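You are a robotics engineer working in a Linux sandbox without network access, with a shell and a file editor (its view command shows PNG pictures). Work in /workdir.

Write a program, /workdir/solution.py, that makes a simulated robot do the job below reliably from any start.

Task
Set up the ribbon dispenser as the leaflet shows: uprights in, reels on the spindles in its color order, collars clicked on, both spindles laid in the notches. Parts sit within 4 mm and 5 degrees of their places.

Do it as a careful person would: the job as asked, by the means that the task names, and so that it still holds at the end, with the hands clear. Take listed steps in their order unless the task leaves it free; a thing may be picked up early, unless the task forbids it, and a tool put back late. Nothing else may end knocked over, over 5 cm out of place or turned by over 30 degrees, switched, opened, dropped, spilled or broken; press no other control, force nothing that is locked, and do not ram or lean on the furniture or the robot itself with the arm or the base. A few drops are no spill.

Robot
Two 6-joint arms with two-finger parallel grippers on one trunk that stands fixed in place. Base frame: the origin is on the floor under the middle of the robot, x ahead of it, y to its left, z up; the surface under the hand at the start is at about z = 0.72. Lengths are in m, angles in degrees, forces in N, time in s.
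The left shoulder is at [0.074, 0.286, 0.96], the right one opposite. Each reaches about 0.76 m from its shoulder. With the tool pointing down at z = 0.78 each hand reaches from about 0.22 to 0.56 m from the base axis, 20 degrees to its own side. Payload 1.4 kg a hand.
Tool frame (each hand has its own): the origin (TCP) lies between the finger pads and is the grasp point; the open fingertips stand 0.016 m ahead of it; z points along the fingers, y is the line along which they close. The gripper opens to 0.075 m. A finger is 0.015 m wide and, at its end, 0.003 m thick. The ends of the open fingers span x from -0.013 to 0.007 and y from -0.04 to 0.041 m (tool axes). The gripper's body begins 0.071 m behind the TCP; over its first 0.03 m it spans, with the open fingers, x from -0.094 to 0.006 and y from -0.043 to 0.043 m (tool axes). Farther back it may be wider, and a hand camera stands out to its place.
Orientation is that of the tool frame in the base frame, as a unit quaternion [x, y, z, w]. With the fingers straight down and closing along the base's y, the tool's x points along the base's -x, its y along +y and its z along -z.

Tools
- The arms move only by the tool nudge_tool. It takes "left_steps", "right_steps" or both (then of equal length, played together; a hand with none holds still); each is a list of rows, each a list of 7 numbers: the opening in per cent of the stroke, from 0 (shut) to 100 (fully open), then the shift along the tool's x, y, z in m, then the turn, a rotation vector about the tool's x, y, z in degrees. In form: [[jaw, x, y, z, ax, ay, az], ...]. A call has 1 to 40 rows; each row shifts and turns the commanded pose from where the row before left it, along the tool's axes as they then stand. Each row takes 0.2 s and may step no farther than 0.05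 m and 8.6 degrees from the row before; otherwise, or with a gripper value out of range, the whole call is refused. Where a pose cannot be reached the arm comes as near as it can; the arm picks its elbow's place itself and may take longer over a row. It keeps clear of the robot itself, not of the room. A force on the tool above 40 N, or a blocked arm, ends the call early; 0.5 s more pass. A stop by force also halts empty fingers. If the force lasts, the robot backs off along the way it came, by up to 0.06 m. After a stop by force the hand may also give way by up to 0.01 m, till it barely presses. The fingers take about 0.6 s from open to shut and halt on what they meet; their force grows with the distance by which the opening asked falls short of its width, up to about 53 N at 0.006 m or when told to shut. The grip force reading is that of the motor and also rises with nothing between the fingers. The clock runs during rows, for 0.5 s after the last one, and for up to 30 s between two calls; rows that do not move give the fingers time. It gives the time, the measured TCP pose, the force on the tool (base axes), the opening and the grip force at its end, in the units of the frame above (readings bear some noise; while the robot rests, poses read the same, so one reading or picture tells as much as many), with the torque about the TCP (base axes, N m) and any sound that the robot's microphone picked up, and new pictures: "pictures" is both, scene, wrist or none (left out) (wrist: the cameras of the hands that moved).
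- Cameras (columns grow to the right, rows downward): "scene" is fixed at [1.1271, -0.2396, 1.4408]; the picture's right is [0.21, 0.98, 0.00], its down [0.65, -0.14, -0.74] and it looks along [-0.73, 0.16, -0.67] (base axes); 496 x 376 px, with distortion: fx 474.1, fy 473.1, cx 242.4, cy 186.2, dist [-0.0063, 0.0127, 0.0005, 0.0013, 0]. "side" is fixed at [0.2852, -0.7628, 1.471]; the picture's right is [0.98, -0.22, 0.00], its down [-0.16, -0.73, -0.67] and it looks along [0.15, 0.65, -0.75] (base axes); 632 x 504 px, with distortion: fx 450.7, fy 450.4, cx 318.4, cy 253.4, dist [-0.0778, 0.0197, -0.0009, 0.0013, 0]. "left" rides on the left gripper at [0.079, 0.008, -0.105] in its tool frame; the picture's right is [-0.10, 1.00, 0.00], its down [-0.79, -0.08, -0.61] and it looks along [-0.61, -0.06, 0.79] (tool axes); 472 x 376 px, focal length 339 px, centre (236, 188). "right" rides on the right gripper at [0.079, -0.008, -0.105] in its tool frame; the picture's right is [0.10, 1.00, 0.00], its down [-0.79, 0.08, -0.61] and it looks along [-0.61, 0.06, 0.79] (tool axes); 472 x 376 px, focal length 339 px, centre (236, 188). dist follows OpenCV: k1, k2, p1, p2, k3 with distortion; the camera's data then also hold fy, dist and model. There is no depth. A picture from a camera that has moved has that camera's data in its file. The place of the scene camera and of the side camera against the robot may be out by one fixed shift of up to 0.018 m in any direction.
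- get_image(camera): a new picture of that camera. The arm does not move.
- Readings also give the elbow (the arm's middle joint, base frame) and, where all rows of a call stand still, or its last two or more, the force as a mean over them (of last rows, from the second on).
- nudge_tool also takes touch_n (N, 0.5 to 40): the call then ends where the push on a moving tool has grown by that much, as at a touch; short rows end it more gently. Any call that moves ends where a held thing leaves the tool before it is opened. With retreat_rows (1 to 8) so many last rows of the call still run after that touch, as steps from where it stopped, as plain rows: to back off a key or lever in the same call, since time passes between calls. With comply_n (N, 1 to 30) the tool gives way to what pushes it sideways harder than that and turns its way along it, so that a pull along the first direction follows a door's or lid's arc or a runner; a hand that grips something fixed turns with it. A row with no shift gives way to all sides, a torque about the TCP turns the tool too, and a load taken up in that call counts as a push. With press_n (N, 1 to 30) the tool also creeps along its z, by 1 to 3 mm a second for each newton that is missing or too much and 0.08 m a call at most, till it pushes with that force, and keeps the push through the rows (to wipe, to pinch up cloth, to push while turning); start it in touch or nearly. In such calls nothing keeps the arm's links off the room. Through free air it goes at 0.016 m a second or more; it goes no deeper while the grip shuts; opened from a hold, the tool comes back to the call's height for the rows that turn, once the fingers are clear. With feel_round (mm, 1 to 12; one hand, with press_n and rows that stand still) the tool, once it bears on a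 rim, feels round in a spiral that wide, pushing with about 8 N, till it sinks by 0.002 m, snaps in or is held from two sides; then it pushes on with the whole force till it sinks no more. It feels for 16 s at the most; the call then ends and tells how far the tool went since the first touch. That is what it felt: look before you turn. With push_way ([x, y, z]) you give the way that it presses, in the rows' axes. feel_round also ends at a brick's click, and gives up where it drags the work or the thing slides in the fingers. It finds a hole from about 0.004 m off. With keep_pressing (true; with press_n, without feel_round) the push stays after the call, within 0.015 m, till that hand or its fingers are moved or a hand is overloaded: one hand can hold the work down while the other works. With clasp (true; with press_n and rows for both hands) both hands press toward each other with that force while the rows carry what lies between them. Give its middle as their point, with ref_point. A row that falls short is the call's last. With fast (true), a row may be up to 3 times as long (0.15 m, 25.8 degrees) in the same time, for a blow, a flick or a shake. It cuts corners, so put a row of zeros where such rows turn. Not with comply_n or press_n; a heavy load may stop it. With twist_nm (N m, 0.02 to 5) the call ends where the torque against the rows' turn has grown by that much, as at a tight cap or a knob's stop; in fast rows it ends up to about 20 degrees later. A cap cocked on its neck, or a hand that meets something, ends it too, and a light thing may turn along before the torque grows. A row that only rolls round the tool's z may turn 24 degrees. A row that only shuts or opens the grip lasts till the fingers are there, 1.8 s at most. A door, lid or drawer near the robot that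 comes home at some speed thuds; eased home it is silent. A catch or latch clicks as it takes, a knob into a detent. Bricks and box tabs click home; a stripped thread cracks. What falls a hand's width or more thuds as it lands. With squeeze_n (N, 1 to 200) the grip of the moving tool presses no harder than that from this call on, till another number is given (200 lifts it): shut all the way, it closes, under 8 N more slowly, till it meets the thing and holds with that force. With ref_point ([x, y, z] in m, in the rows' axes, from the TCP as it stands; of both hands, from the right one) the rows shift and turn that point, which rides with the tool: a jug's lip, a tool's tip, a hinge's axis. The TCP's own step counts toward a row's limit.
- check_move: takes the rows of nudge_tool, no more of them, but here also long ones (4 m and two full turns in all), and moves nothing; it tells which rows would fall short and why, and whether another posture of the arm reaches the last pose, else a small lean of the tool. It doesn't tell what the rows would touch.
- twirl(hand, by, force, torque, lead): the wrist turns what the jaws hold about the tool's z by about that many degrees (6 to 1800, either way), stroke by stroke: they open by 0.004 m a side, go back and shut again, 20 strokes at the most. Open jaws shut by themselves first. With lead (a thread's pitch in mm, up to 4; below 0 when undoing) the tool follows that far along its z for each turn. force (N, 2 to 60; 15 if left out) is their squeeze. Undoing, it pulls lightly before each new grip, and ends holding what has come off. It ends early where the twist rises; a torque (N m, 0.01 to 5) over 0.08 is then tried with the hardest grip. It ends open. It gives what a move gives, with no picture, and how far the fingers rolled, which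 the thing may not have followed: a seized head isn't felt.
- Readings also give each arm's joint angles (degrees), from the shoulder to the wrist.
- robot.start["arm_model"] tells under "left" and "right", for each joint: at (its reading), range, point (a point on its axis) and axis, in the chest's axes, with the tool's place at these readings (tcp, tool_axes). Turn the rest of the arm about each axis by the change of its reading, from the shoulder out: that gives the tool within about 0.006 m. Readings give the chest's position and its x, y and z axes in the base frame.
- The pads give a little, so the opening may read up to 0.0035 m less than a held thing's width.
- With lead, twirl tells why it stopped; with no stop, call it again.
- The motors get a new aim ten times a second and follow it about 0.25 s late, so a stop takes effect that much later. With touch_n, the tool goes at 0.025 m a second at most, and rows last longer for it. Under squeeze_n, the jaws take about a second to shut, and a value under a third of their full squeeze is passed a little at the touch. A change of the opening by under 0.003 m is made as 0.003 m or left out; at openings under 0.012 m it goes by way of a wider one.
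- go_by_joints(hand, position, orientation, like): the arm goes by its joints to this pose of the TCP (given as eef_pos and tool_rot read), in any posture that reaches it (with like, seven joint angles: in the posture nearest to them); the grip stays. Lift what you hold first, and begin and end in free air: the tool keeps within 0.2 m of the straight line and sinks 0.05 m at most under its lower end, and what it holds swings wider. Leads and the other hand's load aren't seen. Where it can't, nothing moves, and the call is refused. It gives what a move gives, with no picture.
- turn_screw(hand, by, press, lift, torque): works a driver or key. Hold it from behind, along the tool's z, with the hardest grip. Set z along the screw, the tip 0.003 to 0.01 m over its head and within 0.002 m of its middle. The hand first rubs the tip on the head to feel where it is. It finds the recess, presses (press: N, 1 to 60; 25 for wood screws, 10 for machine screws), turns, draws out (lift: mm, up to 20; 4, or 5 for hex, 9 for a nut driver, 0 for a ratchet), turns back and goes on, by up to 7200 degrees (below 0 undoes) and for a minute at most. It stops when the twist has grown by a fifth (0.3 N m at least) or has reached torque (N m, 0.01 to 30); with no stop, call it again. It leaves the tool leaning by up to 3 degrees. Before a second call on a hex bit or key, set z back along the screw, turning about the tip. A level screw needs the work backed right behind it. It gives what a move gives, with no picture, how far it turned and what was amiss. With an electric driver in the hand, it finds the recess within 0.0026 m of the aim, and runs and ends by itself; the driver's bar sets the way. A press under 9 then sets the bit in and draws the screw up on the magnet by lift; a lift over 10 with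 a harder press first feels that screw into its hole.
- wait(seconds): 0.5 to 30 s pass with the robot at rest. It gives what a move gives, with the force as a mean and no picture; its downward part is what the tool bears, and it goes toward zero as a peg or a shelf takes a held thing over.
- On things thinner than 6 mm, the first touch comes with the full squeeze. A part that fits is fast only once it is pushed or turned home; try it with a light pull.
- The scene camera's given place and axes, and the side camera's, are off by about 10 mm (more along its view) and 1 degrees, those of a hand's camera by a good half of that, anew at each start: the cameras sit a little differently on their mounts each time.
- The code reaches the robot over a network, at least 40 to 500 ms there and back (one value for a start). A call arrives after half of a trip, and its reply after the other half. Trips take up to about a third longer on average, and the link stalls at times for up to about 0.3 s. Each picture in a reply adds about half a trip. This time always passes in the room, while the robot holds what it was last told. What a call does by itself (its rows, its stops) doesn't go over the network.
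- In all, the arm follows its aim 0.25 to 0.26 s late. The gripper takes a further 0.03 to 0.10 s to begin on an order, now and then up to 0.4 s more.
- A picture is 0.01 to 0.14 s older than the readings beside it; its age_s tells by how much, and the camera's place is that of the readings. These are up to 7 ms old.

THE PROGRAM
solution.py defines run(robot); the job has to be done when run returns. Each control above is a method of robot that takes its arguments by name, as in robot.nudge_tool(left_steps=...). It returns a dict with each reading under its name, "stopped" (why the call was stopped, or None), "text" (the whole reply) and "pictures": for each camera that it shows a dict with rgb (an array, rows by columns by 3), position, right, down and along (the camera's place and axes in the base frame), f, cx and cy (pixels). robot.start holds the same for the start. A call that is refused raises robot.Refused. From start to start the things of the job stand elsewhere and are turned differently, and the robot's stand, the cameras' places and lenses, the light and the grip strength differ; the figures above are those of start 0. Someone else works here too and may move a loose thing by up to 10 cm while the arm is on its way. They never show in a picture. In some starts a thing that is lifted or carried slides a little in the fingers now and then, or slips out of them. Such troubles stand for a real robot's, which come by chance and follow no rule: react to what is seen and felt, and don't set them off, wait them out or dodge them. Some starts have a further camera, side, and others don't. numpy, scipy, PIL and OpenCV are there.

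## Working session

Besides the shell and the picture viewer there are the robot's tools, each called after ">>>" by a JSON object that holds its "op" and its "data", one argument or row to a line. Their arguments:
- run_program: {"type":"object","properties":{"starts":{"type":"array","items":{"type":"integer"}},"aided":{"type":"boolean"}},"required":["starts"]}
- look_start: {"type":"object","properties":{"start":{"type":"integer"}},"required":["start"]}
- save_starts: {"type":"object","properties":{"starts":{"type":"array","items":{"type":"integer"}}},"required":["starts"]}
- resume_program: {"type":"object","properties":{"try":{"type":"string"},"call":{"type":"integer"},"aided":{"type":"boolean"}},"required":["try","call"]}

Start 0 reads:
clock: 0.0
left_eef_pos: [0.2697, 0.042, 0.9978]
left_tool_rot: [0.002, 1.0, -0.006, 0.001]
left_ft_force: [-0.2, 0.2, 0.1]
left_wrist_torque: [-0.03, 0.02, 0.01]
left_width: 0.075
left_grip_force: 0.0
left_joint angles: [45.3, 19.8, 0.0, 77.3, 82.5, 89.6, 45.1]
left_elbow: [0.137, 0.222, 1.2078]
right_eef_pos: [0.3367, -0.2064, 0.9406]
right_tool_rot: [0.0, 1.0, 0.003, 0.001]
right_ft_force: [0.2, -0.3, -1.3]
right_wrist_torque: [0.02, -0.02, 0.01]
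right_width: 0.075
right_grip_force: 0.0
right_joint angles: [16.1, 13.9, 0.0, 97.8, 68.0, 89.6, 16.1]
right_elbow: [0.14, -0.2772, 1.2158]
chest position: [-0.0, 0.0, 0.9599]
chest axes: [[1.0, -0.0002, 0.0], [0.0002, 1.0, 0.0], [0.0, 0.0, 1.0]]
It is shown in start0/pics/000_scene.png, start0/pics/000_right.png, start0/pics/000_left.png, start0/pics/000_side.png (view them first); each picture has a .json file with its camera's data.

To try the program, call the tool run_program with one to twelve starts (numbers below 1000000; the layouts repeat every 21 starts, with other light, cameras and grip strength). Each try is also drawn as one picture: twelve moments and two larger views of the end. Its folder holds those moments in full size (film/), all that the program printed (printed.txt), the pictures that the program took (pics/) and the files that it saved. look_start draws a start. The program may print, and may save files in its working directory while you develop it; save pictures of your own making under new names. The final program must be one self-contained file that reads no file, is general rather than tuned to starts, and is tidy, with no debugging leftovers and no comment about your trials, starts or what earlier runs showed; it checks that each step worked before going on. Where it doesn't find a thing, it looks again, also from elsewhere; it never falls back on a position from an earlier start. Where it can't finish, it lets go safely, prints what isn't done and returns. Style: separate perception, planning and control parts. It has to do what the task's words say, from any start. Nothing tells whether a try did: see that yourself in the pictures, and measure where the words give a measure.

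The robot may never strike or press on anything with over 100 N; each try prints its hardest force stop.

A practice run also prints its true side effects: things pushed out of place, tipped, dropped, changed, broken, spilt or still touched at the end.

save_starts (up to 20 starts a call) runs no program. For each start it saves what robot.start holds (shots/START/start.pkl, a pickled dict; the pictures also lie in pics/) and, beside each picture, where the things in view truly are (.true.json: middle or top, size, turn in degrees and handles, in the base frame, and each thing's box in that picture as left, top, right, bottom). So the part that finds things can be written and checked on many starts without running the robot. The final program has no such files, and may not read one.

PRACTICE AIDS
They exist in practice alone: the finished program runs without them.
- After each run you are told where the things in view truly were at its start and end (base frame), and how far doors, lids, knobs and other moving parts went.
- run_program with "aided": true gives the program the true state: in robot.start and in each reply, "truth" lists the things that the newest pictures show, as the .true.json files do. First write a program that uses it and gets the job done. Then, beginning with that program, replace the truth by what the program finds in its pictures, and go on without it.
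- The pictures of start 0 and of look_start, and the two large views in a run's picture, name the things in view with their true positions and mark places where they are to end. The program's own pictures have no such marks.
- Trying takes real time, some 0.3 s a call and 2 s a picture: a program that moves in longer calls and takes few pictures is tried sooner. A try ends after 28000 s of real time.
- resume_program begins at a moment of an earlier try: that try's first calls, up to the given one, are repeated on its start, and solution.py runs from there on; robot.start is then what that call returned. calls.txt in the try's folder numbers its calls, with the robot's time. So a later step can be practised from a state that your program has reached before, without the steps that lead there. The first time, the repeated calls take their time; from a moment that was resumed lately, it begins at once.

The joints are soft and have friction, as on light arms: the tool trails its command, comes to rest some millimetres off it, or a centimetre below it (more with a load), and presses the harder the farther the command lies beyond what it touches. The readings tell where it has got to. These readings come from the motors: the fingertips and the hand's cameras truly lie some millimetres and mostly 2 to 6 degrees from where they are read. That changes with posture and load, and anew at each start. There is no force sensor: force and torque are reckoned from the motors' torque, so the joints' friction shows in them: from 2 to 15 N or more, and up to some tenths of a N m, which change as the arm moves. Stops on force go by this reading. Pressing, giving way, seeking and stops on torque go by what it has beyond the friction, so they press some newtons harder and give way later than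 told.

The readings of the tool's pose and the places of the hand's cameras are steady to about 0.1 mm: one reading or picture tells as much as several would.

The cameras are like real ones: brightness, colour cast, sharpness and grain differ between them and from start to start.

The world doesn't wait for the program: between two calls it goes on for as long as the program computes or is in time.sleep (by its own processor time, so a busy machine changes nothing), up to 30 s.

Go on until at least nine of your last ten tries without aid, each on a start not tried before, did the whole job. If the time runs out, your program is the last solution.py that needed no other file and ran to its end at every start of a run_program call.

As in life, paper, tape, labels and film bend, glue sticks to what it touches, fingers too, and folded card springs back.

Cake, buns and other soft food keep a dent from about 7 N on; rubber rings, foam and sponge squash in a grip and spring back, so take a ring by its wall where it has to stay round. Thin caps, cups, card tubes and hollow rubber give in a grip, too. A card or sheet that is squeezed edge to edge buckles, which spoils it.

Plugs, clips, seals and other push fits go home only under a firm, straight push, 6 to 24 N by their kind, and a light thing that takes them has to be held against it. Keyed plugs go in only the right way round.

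```bash
cd /workdir; ls -laR . | head -50; for f in start0/pics/*.json; do echo $f; cat $f; echo; done; nproc; free -g; python3 -c "import cv2,scipy,numpy;print(cv2.__version__,scipy.__version__,numpy.__version__)"; pip list 2>/dev/null
```

```text
.:
total 16
drwxr-xr-x  4 agent agent 4096 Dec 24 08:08 .
drwxr-xr-x 22 root  root  4096 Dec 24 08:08 ..
drwxr-xr-x  2 agent agent 4096 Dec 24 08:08 pics
drwxr-xr-x  3 agent agent 4096 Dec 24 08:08 start0

./pics:
total 8
drwxr-xr-x 2 agent agent 4096 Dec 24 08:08 .
drwxr-xr-x 4 agent agent 4096 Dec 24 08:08 ..

./start0:
total 12
drwxr-xr-x 3 agent agent 4096 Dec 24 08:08 .
drwxr-xr-x 4 agent agent 4096 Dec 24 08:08 ..
drwxr-xr-x 2 agent agent 4096 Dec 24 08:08 pics

./start0/pics:
total 1376
drwxr-xr-x 2 agent agent   4096 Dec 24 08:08 .
drwxr-xr-x 3 agent agent   4096 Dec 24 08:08 ..
-rw-r--r-- 1 agent agent    200 Jan  1  1970 000_left.json
-rw-r--r-- 1 agent agent 242602 Jan  1  1970 000_left.png
-rw-r--r-- 1 agent agent    199 Jan  1  1970 000_right.json
-rw-r--r-- 1 agent agent 248849 Jan  1  1970 000_right.png
-rw-r--r-- 1 agent agent    275 Jan  1  1970 000_scene.json
-rw-r--r-- 1 agent agent 332893 Jan  1  1970 000_scene.png
-rw-r--r-- 1 agent agent    276 Jan  1  1970 000_side.json
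-rw-r--r-- 1 agent agent 551323 Jan  1  1970 000_side.png
start0/pics/000_left.json
{"position": [0.1903, 0.0515, 1.1019], "right": [0.1015, 0.9947, -0.0126], "down": [0.7857, -0.0724, 0.6144], "along": [0.6103, -0.0722, -0.7889], "f": 339.0, "cx": 236.0, "cy": 188.0, "age_s": 0.077}
start0/pics/000_right.json
{"position": [0.2571, -0.2147, 1.0451], "right": [-0.0963, 0.9954, 0.0051], "down": [0.7861, 0.0729, 0.6138], "along": [0.6106, 0.0631, -0.7895], "f": 339.0, "cx": 236.0, "cy": 188.0, "age_s": 0.094}
start0/pics/000_scene.json
{"position": [1.1271, -0.2396, 1.4408], "right": [0.2136, 0.9769, 0.0], "down": [0.6517, -0.1425, -0.745], "along": [-0.7278, 0.1591, -0.6671], "f": 474.1, "cx": 242.4, "cy": 186.2, "fy": 473.1, "dist": [-0.0063, 0.0127, 0.0005, 0.0013, 0], "model": "radial", "age_s": 0.081}
start0/pics/000_side.json
{"position": [0.2852, -0.7628, 1.471], "right": [0.9757, -0.219, 0.0], "down": [-0.1636, -0.7286, -0.6651], "along": [0.1457, 0.6489, -0.7468], "f": 450.7, "cx": 318.4, "cy": 253.4, "fy": 450.4, "dist": [-0.0778, 0.0197, -0.0009, 0.0013, 0], "model": "radial", "age_s": 0.084}
2
               total        used        free      shared  buff/cache   available
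Mem:               3           0           3           0           0           3
Swap:              0           0           0
4.12.0 1.16.1 2.3.5
```

View /workdir/start0/pics/000_scene.png

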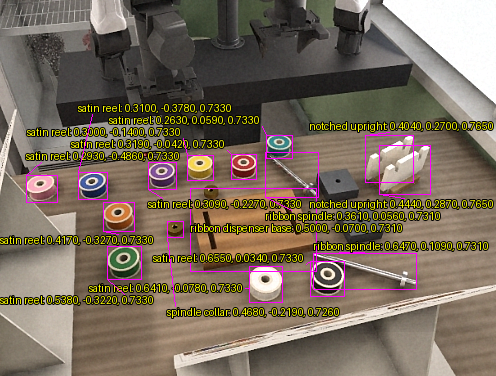

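View /workdir/start0/pics/000_right.png

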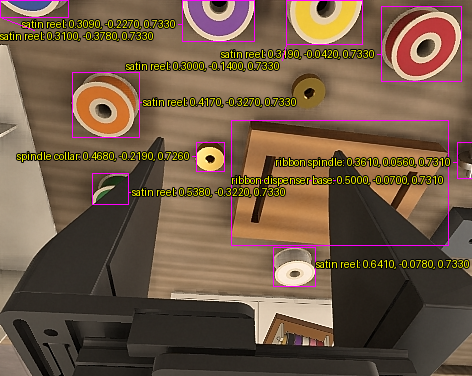

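View /workdir/start0/pics/000_left.png

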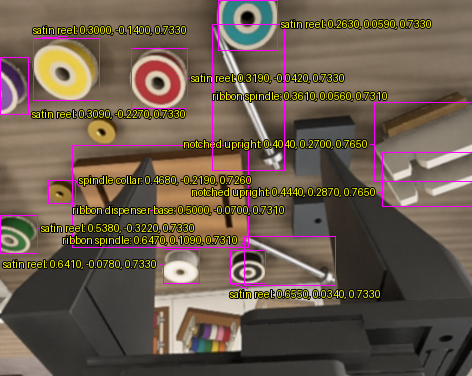

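View /workdir/start0/pics/000_side.png

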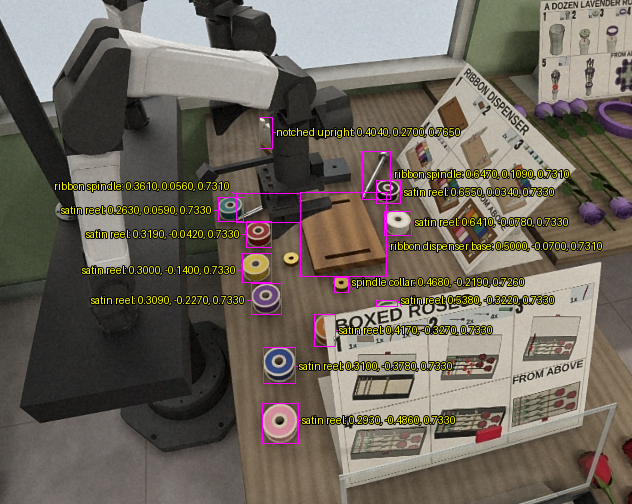

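>>> {"op": "save_starts", "data": {
  "starts": [0,1,2,3,4,5,6,7,8,9,10,11,12,13,14,15,16,17,18,19]
}}

```text
shots/0: start.pkl, pics/000_scene.true.json, pics/000_right.true.json, pics/000_left.true.json, pics/000_side.true.json
shots/1: start.pkl, pics/000_scene.true.json, pics/000_right.true.json, pics/000_left.true.json, pics/000_side.true.json
shots/2: start.pkl, pics/000_scene.true.json, pics/000_right.true.json, pics/000_left.true.json, pics/000_side.true.json
shots/3: start.pkl, pics/000_scene.true.json, pics/000_right.true.json, pics/000_left.true.json, pics/000_side.true.json
shots/4: start.pkl, pics/000_scene.true.json, pics/000_right.true.json, pics/000_left.true.json, pics/000_side.true.json
start 5: the simulator could not run this start; take another
shots/6: start.pkl, pics/000_scene.true.json, pics/000_right.true.json, pics/000_left.true.json, pics/000_side.true.json
shots/7: start.pkl, pics/000_scene.true.json, pics/000_right.true.json, pics/000_left.true.json, pics/000_side.true.json
shots/8: start.pkl, pics/000_scene.true.json, pics/000_right.true.json, pics/000_left.true.json, pics/000_side.true.json
shots/9: start.pkl, pics/000_scene.true.json, pics/000_right.true.json, pics/000_left.true.json, pics/000_side.true.json
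shots/10: start.pkl, pics/000_scene.true.json, pics/000_right.true.json, pics/000_left.true.json, pics/000_side.true.json
shots/11: start.pkl, pics/000_scene.true.json, pics/000_right.true.json, pics/000_left.true.json, pics/000_side.true.json
shots/12: start.pkl, pics/000_scene.true.json, pics/000_right.true.json, pics/000_left.true.json, pics/000_side.true.json
shots/13: start.pkl, pics/000_scene.true.json, pics/000_right.true.json, pics/000_left.true.json, pics/000_side.true.json
shots/14: start.pkl, pics/000_scene.true.json, pics/000_right.true.json, pics/000_left.true.json, pics/000_side.true.json
shots/15: start.pkl, pics/000_scene.true.json, pics/000_right.true.json, pics/000_left.true.json, pics/000_side.true.json
shots/16: start.pkl, pics/000_scene.true.json, pics/000_right.true.json, pics/000_left.true.json, pics/000_side.true.json
shots/17: start.pkl, pics/000_scene.true.json, pics/000_right.true.json, pics/000_left.true.json, pics/000_side.true.json
shots/18: start.pkl, pics/000_scene.true.json, pics/000_right.true.json, pics/000_left.true.json, pics/000_side.true.json
shots/19: start.pkl, pics/000_scene.true.json, pics/000_right.true.json, pics/000_left.true.json, pics/000_side.true.json
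```

```bash
cd /workdir; ls -R shots/0; python3 -c "
import json,pickle
for c in ['scene','side','left','right']:
    d=json.load(open(f'shots/0/pics/000_{c}.true.json'))
    print(c, type(d))
    if isinstance(d,dict):
        for k,v in d.items():
            if isinstance(v,list):
                for x in v: print(' ',k,x)
            else: print(k,v)
    else:
        for x in d: print(x)
    if c=='side':break
s=pickle.load(open('shots/0/start.pkl','rb'))
for k,v in s.items():
    if k=='pictures':
        for c,p in v.items(): print(c,{a:(b if a!='rgb' else b.shape) for a,b in p.items()})
    else: print(repr(k),v)
"
```

```text
shots/0:
pics
start.pkl

shots/0/pics:
000_left.json
000_left.png
000_left.true.json
000_right.json
000_right.png
000_right.true.json
000_scene.json
000_scene.png
000_scene.true.json
000_side.json
000_side.png
000_side.true.json
scene <class 'dict'>
time_s 0.0
  things {'name': 'ribbon dispenser base', 'centre': [0.5, -0.07, 0.731], 'size': [0.22, 0.16, 0.022], 'yaw': -90.0, 'tilt': 0, 'foot_top_z': [0.72, 0.742], 'box': [190, 188, 316, 271]}
  things {'name': 'notched upright', 'centre': [0.404, 0.27, 0.765], 'size': [0.13, 0.01, 0.078], 'yaw': -68.0, 'tilt': 0, 'foot_top_z': [0.726, 0.804], 'box': [365, 135, 413, 182]}
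  things {'name': 'notched upright', 'centre': [0.444, 0.287, 0.765], 'size': [0.13, 0.01, 0.078], 'yaw': -68.0, 'tilt': 0, 'foot_top_z': [0.726, 0.804], 'box': [379, 145, 430, 194]}
  things {'name': 'ribbon spindle', 'centre': [0.647, 0.109, 0.731], 'size': [0.032, 0.032, 0.189], 'yaw': -37.0, 'tilt': 94, 'foot_top_z': [0.705, 0.756], 'box': [313, 253, 416, 289]}
  things {'name': 'satin reel', 'centre': [0.319, -0.042, 0.733], 'size': [0.058, 0.058, 0.026], 'yaw': -83.0, 'tilt': 0, 'foot_top_z': [0.72, 0.746], 'box': [231, 154, 256, 179]}
  things {'name': 'satin reel', 'centre': [0.293, -0.486, 0.733], 'size': [0.058, 0.058, 0.026], 'yaw': 45.0, 'tilt': 0, 'foot_top_z': [0.72, 0.746], 'box': [26, 175, 57, 202]}
  things {'name': 'satin reel', 'centre': [0.641, -0.078, 0.733], 'size': [0.058, 0.058, 0.026], 'yaw': -132.0, 'tilt': 0, 'foot_top_z': [0.72, 0.746], 'box': [249, 266, 282, 302]}
  things {'name': 'satin reel', 'centre': [0.309, -0.227, 0.733], 'size': [0.058, 0.058, 0.026], 'yaw': -112.0, 'tilt': 0, 'foot_top_z': [0.72, 0.746], 'box': [148, 162, 176, 189]}
  things {'name': 'satin reel', 'centre': [0.655, 0.034, 0.733], 'size': [0.058, 0.058, 0.026], 'yaw': -175.0, 'tilt': 0, 'foot_top_z': [0.72, 0.746], 'box': [310, 261, 344, 296]}
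  things {'name': 'ribbon spindle', 'centre': [0.361, 0.056, 0.731], 'size': [0.032, 0.032, 0.189], 'yaw': -70.0, 'tilt': 94, 'foot_top_z': [0.705, 0.756], 'box': [265, 152, 318, 197]}
  things {'name': 'satin reel', 'centre': [0.417, -0.327, 0.733], 'size': [0.058, 0.058, 0.026], 'yaw': 135.0, 'tilt': 0, 'foot_top_z': [0.72, 0.746], 'box': [103, 202, 134, 231]}
  things {'name': 'satin reel', 'centre': [0.3, -0.14, 0.733], 'size': [0.058, 0.058, 0.026], 'yaw': -86.0, 'tilt': 0, 'foot_top_z': [0.72, 0.746], 'box': [187, 155, 213, 180]}
  things {'name': 'satin reel', 'centre': [0.538, -0.322, 0.733], 'size': [0.058, 0.058, 0.026], 'yaw': 64.0, 'tilt': 0, 'foot_top_z': [0.72, 0.746], 'box': [107, 246, 141, 279]}
  things {'name': 'satin reel', 'centre': [0.263, 0.059, 0.733], 'size': [0.058, 0.058, 0.026], 'yaw': 105.0, 'tilt': 0, 'foot_top_z': [0.72, 0.746], 'box': [266, 135, 292, 158]}
  things {'name': 'satin reel', 'centre': [0.31, -0.378, 0.733], 'size': [0.058, 0.058, 0.026], 'yaw': -95.0, 'tilt': 0, 'foot_top_z': [0.72, 0.746], 'box': [78, 172, 107, 199]}
  things {'name': 'spindle collar', 'centre': [0.468, -0.219, 0.726], 'size': [0.032, 0.03, 0.012], 'yaw': 51.0, 'tilt': 0, 'foot_top_z': [0.72, 0.732], 'box': [167, 221, 183, 237]}
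side <class 'dict'>
time_s 0.0
  things {'name': 'ribbon dispenser base', 'centre': [0.5, -0.07, 0.731], 'size': [0.22, 0.16, 0.022], 'yaw': -90.0, 'tilt': 0, 'foot_top_z': [0.72, 0.742], 'box': [300, 192, 386, 276]}
  things {'name': 'notched upright', 'centre': [0.404, 0.27, 0.765], 'size': [0.13, 0.01, 0.078], 'yaw': -68.0, 'tilt': 0, 'foot_top_z': [0.726, 0.804], 'box': [259, 117, 272, 148]}
  things {'name': 'notched upright', 'centre': [0.444, 0.287, 0.765], 'size': [0.13, 0.01, 0.078], 'yaw': -68.0, 'tilt': 0, 'foot_top_z': [0.726, 0.804]}
  things {'name': 'ribbon spindle', 'centre': [0.647, 0.109, 0.731], 'size': [0.032, 0.032, 0.189], 'yaw': -37.0, 'tilt': 94, 'foot_top_z': [0.705, 0.756], 'box': [362, 151, 390, 199]}
  things {'name': 'satin reel', 'centre': [0.319, -0.042, 0.733], 'size': [0.058, 0.058, 0.026], 'yaw': -83.0, 'tilt': 0, 'foot_top_z': [0.72, 0.746], 'box': [246, 221, 271, 247]}
  things {'name': 'satin reel', 'centre': [0.293, -0.486, 0.733], 'size': [0.058, 0.058, 0.026], 'yaw': 45.0, 'tilt': 0, 'foot_top_z': [0.72, 0.746], 'box': [262, 403, 298, 443]}
  things {'name': 'satin reel', 'centre': [0.641, -0.078, 0.733], 'size': [0.058, 0.058, 0.026], 'yaw': -132.0, 'tilt': 0, 'foot_top_z': [0.72, 0.746], 'box': [384, 211, 411, 235]}
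  things {'name': 'satin reel', 'centre': [0.309, -0.227, 0.733], 'size': [0.058, 0.058, 0.026], 'yaw': -112.0, 'tilt': 0, 'foot_top_z': [0.72, 0.746], 'box': [251, 283, 281, 314]}
  things {'name': 'satin reel', 'centre': [0.655, 0.034, 0.733], 'size': [0.058, 0.058, 0.026], 'yaw': -175.0, 'tilt': 0, 'foot_top_z': [0.72, 0.746], 'box': [376, 180, 400, 203]}
  things {'name': 'ribbon spindle', 'centre': [0.361, 0.056, 0.731], 'size': [0.032, 0.032, 0.189], 'yaw': -70.0, 'tilt': 94, 'foot_top_z': [0.705, 0.756], 'box': [236, 193, 300, 222]}
  things {'name': 'satin reel', 'centre': [0.417, -0.327, 0.733], 'size': [0.058, 0.058, 0.026], 'yaw': 135.0, 'tilt': 0, 'foot_top_z': [0.72, 0.746], 'box': [314, 314, 335, 346]}
  things {'name': 'satin reel', 'centre': [0.3, -0.14, 0.733], 'size': [0.058, 0.058, 0.026], 'yaw': -86.0, 'tilt': 0, 'foot_top_z': [0.72, 0.746], 'box': [242, 253, 271, 282]}
  things {'name': 'satin reel', 'centre': [0.538, -0.322, 0.733], 'size': [0.058, 0.058, 0.026], 'yaw': 64.0, 'tilt': 0, 'foot_top_z': [0.72, 0.746], 'box': [376, 300, 397, 306]}
  things {'name': 'satin reel', 'centre': [0.263, 0.059, 0.733], 'size': [0.058, 0.058, 0.026], 'yaw': 105.0, 'tilt': 0, 'foot_top_z': [0.72, 0.746], 'box': [218, 197, 243, 221]}
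  things {'name': 'satin reel', 'centre': [0.31, -0.378, 0.733], 'size': [0.058, 0.058, 0.026], 'yaw': -95.0, 'tilt': 0, 'foot_top_z': [0.72, 0.746], 'box': [263, 347, 295, 383]}
  things {'name': 'spindle collar', 'centre': [0.468, -0.219, 0.726], 'size': [0.032, 0.03, 0.012], 'yaw': 51.0, 'tilt': 0, 'foot_top_z': [0.72, 0.732], 'box': [334, 277, 348, 292]}
'stopped' None
'text' clock: 0.0
left_eef_pos: [0.2697, 0.042, 0.9978]
left_tool_rot: [0.002, 1.0, -0.006, 0.001]
left_ft_force: [-0.2, 0.2, 0.1]
left_wrist_torque: [-0.03, 0.02, 0.01]
left_width: 0.075
left_grip_force: 0.0
left_joint angles: [45.3, 19.8, 0.0, 77.3, 82.5, 89.6, 45.1]
left_elbow: [0.137, 0.222, 1.2078]
right_eef_pos: [0.3367, -0.2064, 0.9406]
right_tool_rot: [0.0, 1.0, 0.003, 0.001]
right_ft_force: [0.2, -0.3, -1.3]
right_wrist_torque: [0.02, -0.02, 0.01]
right_width: 0.075
right_grip_force: 0.0
right_joint angles: [16.1, 13.9, 0.0, 97.8, 68.0, 89.6, 16.1]
right_elbow: [0.14, -0.2772, 1.2158]
chest position: [-0.0, 0.0, 0.9599]
chest axes: [[1.0, -0.0002, 0.0], [0.0002, 1.0, 0.0], [0.0, 0.0, 1.0]]
'clock' 0.0
'left_eef_pos' [0.2697, 0.042, 0.9978]
'left_tool_rot' [0.002, 1.0, -0.006, 0.001]
'left_ft_force' [-0.2, 0.2, 0.1]
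'left_wrist_torque' [-0.03, 0.02, 0.01]
'left_width' 0.075
'left_grip_force' 0.0
'left_joint angles' [45.3, 19.8, 0.0, 77.3, 82.5, 89.6, 45.1]
'left_elbow' [0.137, 0.222, 1.2078]
'right_eef_pos' [0.3367, -0.2064, 0.9406]
'right_tool_rot' [0.0, 1.0, 0.003, 0.001]
'right_ft_force' [0.2, -0.3, -1.3]
'right_wrist_torque' [0.02, -0.02, 0.01]
'right_width' 0.075
'right_grip_force' 0.0
'right_joint angles' [16.1, 13.9, 0.0, 97.8, 68.0, 89.6, 16.1]
'right_elbow' [0.14, -0.2772, 1.2158]
'chest position' [-0.0, 0.0, 0.9599]
'chest axes' [[1.0, -0.0002, 0.0], [0.0002, 1.0, 0.0], [0.0, 0.0, 1.0]]
scene {'position': array([ 1.1271, -0.2396,  1.4408]), 'right': array([0.2136, 0.9769, 0.    ]), 'down': array([ 0.6517, -0.1425, -0.745 ]), 'along': array([-0.7278,  0.1591, -0.6671]), 'f': 474.1, 'cx': 242.4, 'cy': 186.2, 'fy': 473.1, 'dist': array([-0.0063,  0.0127,  0.0005,  0.0013,  0.    ]), 'model': 'radial', 'age_s': 0.081, 'rgb': (376, 496, 3)}
right {'position': array([ 0.2571, -0.2147,  1.0451]), 'right': array([-0.0963,  0.9954,  0.0051]), 'down': array([0.7861, 0.0729, 0.6138]), 'along': array([ 0.6106,  0.0631, -0.7895]), 'f': 339.0, 'cx': 236.0, 'cy': 188.0, 'age_s': 0.094, 'rgb': (376, 472, 3)}
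left {'position': array([0.1903, 0.0515, 1.1019]), 'right': array([ 0.1015,  0.9947, -0.0126]), 'down': array([ 0.7857, -0.0724,  0.6144]), 'along': array([ 0.6103, -0.0722, -0.7889]), 'f': 339.0, 'cx': 236.0, 'cy': 188.0, 'age_s': 0.077, 'rgb': (376, 472, 3)}
side {'position': array([ 0.2852, -0.7628,  1.471 ]), 'right': array([ 0.9757, -0.219 ,  0.    ]), 'down': array([-0.1636, -0.7286, -0.6651]), 'along': array([ 0.1457,  0.6489, -0.7468]), 'f': 450.7, 'cx': 318.4, 'cy': 253.4, 'fy': 450.4, 'dist': array([-0.0778,  0.0197, -0.0009,  0.0013,  0.    ]), 'model': 'radial', 'age_s': 0.084, 'rgb': (504, 632, 3)}
'arm_model' {'left': {'at': [45.3, 19.75, 0.0, 77.25, 82.48, 89.6, 45.11], 'range': [[-148.0, 173.0], [-88.0, 118.0], [0.0, 0.0], [2.0, 175.0], [-88.0, 88.0], [2.0, 178.0], [-118.0, 118.0]], 'point': [[0.06, 0.3, -0.0409], [0.0741, 0.2858, 0.0], [0.0741, 0.2858, 0.0], [0.1368, 0.2224, 0.2485], [0.313, 0.0443, 0.2781], [0.3413, 0.0158, 0.2045], [0.3136, 0.0435, 0.1688]], 'axis': [[0.0, 0.0, -1.0], [0.7108, 0.7034, 0.0], [0.0, 0.0, 0.0], [0.7108, 0.7034, 0.0], [0.7108, 0.7034, 0.0], [0.7034, -0.7107, 0.0091], [-0.0014, 0.0114, 0.9999]], 'slides': [False, False, False, False, False, False, False], 'tcp': [0.2697, 0.0421, 0.0378], 'tool_axes': [[-1.0, 0.0033, -0.0014], [0.0033, 0.9999, -0.0114], [0.0014, -0.0114, -0.9999]]}, 'right': {'at': [16.1, 13.94, 0.0, 97.84, 68.04, 89.65, 16.14], 'range': [[-148.0, 173.0], [-88.0, 118.0], [0.0, 0.0], [2.0, 175.0], [-88.0, 88.0], [2.0, 178.0], [-118.0, 118.0]], 'point': [[0.06, -0.3, -0.0409], [0.0792, -0.2944, 0.0], [0.0792, -0.2944, 0.0], [0.1403, -0.2768, 0.2562], [0.3803, -0.2075, 0.2211], [0.4185, -0.1965, 0.1472], [0.3806, -0.2072, 0.1118]], 'axis': [[0.0, 0.0, 1.0], [-0.2774, 0.9608, 0.0], [0.0, 0.0, 0.0], [-0.2774, 0.9608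, 0.0], [-0.2774, 0.9608, 0.0], [-0.9608, -0.2774, -0.0033], [0.0014, 0.0068, -1.0]], 'slides': [False, False, False, False, False, False, False], 'tcp': [0.3367, -0.2063, -0.0193], 'tool_axes': [[-1.0, 0.0006, -0.0014], [0.0006, 1.0, 0.0068], [0.0014, 0.0068, -1.0]]}}
```

>>> {"op": "save_starts", "data": {
  "starts": [20,21,22,23,24,25,26,27,28,29,30,31,32,33,34,35,36,37,38,39]
}}

```text
shots/20: start.pkl, pics/000_scene.true.json, pics/000_right.true.json, pics/000_left.true.json, pics/000_side.true.json
shots/21: start.pkl, pics/000_scene.true.json, pics/000_right.true.json, pics/000_left.true.json, pics/000_side.true.json
shots/22: start.pkl, pics/000_scene.true.json, pics/000_right.true.json, pics/000_left.true.json, pics/000_side.true.json
shots/23: start.pkl, pics/000_scene.true.json, pics/000_right.true.json, pics/000_left.true.json, pics/000_side.true.json
shots/24: start.pkl, pics/000_scene.true.json, pics/000_right.true.json, pics/000_left.true.json, pics/000_side.true.json
shots/25: start.pkl, pics/000_scene.true.json, pics/000_right.true.json, pics/000_left.true.json, pics/000_side.true.json
shots/26: start.pkl, pics/000_scene.true.json, pics/000_right.true.json, pics/000_left.true.json, pics/000_side.true.json
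shots/27: start.pkl, pics/000_scene.true.json, pics/000_right.true.json, pics/000_left.true.json, pics/000_side.true.json
shots/28: start.pkl, pics/000_scene.true.json, pics/000_right.true.json, pics/000_left.true.json, pics/000_side.true.json
shots/29: start.pkl, pics/000_scene.true.json, pics/000_right.true.json, pics/000_left.true.json, pics/000_side.true.json
shots/30: start.pkl, pics/000_scene.true.json, pics/000_right.true.json, pics/000_left.true.json, pics/000_side.true.json
shots/31: start.pkl, pics/000_scene.true.json, pics/000_right.true.json, pics/000_left.true.json, pics/000_side.true.json
shots/32: start.pkl, pics/000_scene.true.json, pics/000_right.true.json, pics/000_left.true.json, pics/000_side.true.json
shots/33: start.pkl, pics/000_scene.true.json, pics/000_right.true.json, pics/000_left.true.json, pics/000_side.true.json
shots/34: start.pkl, pics/000_scene.true.json, pics/000_right.true.json, pics/000_left.true.json, pics/000_side.true.json
shots/35: start.pkl, pics/000_scene.true.json, pics/000_right.true.json, pics/000_left.true.json, pics/000_side.true.json
shots/36: start.pkl, pics/000_scene.true.json, pics/000_right.true.json, pics/000_left.true.json, pics/000_side.true.json
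shots/37: start.pkl, pics/000_scene.true.json, pics/000_right.true.json, pics/000_left.true.json, pics/000_side.true.json
shots/38: start.pkl, pics/000_scene.true.json, pics/000_right.true.json, pics/000_left.true.json, pics/000_side.true.json
shots/39: start.pkl, pics/000_scene.true.json, pics/000_right.true.json, pics/000_left.true.json, pics/000_side.true.json
```

```bash
cd /workdir; mkdir -p v tools; cat > tools/mont.py <<'E'
import sys,cv2,numpy as np
def mont(imgs,cols,labels=None):
    h=max(i.shape[0] for i in imgs);w=max(i.shape[1] for i in imgs)
    rows=(len(imgs)+cols-1)//cols
    M=np.zeros((rows*h,cols*w,3),np.uint8)
    for k,i in enumerate(imgs):
        r,c=divmod(k,cols);M[r*h:r*h+i.shape[0],c*w:c*w+i.shape[1]]=i
        if labels: cv2.putText(M,str(labels[k]),(c*w+4,r*h+16),0,0.5,(0,255,255),1)
    return M
if __name__=='__main__':
    out=sys.argv[1];cols=int(sys.argv[2]);sc=float(sys.argv[3]);fs=sys.argv[4:]
    imgs=[cv2.resize(cv2.imread(f),None,fx=sc,fy=sc,interpolation=cv2.INTER_CUBIC if sc>1 else cv2.INTER_AREA) for f in fs]
    cv2.imwrite(out,mont(imgs,cols,[f[-28:] for f in fs]))
E
python3 tools/mont.py v/a.jpg 3 1 shots/{1,2,3,4,6,7,8,9,10}/pics/000_scene.png;python3 tools/mont.py v/b.jpg 3 1 shots/{11,12,13,14,15,16,17,18,19,20,21,26}/pics/000_scene.png; python3 tools/mont.py v/c.jpg 1 2.5 shots/0/pics/000_side.png
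```

```text
(no output)
```

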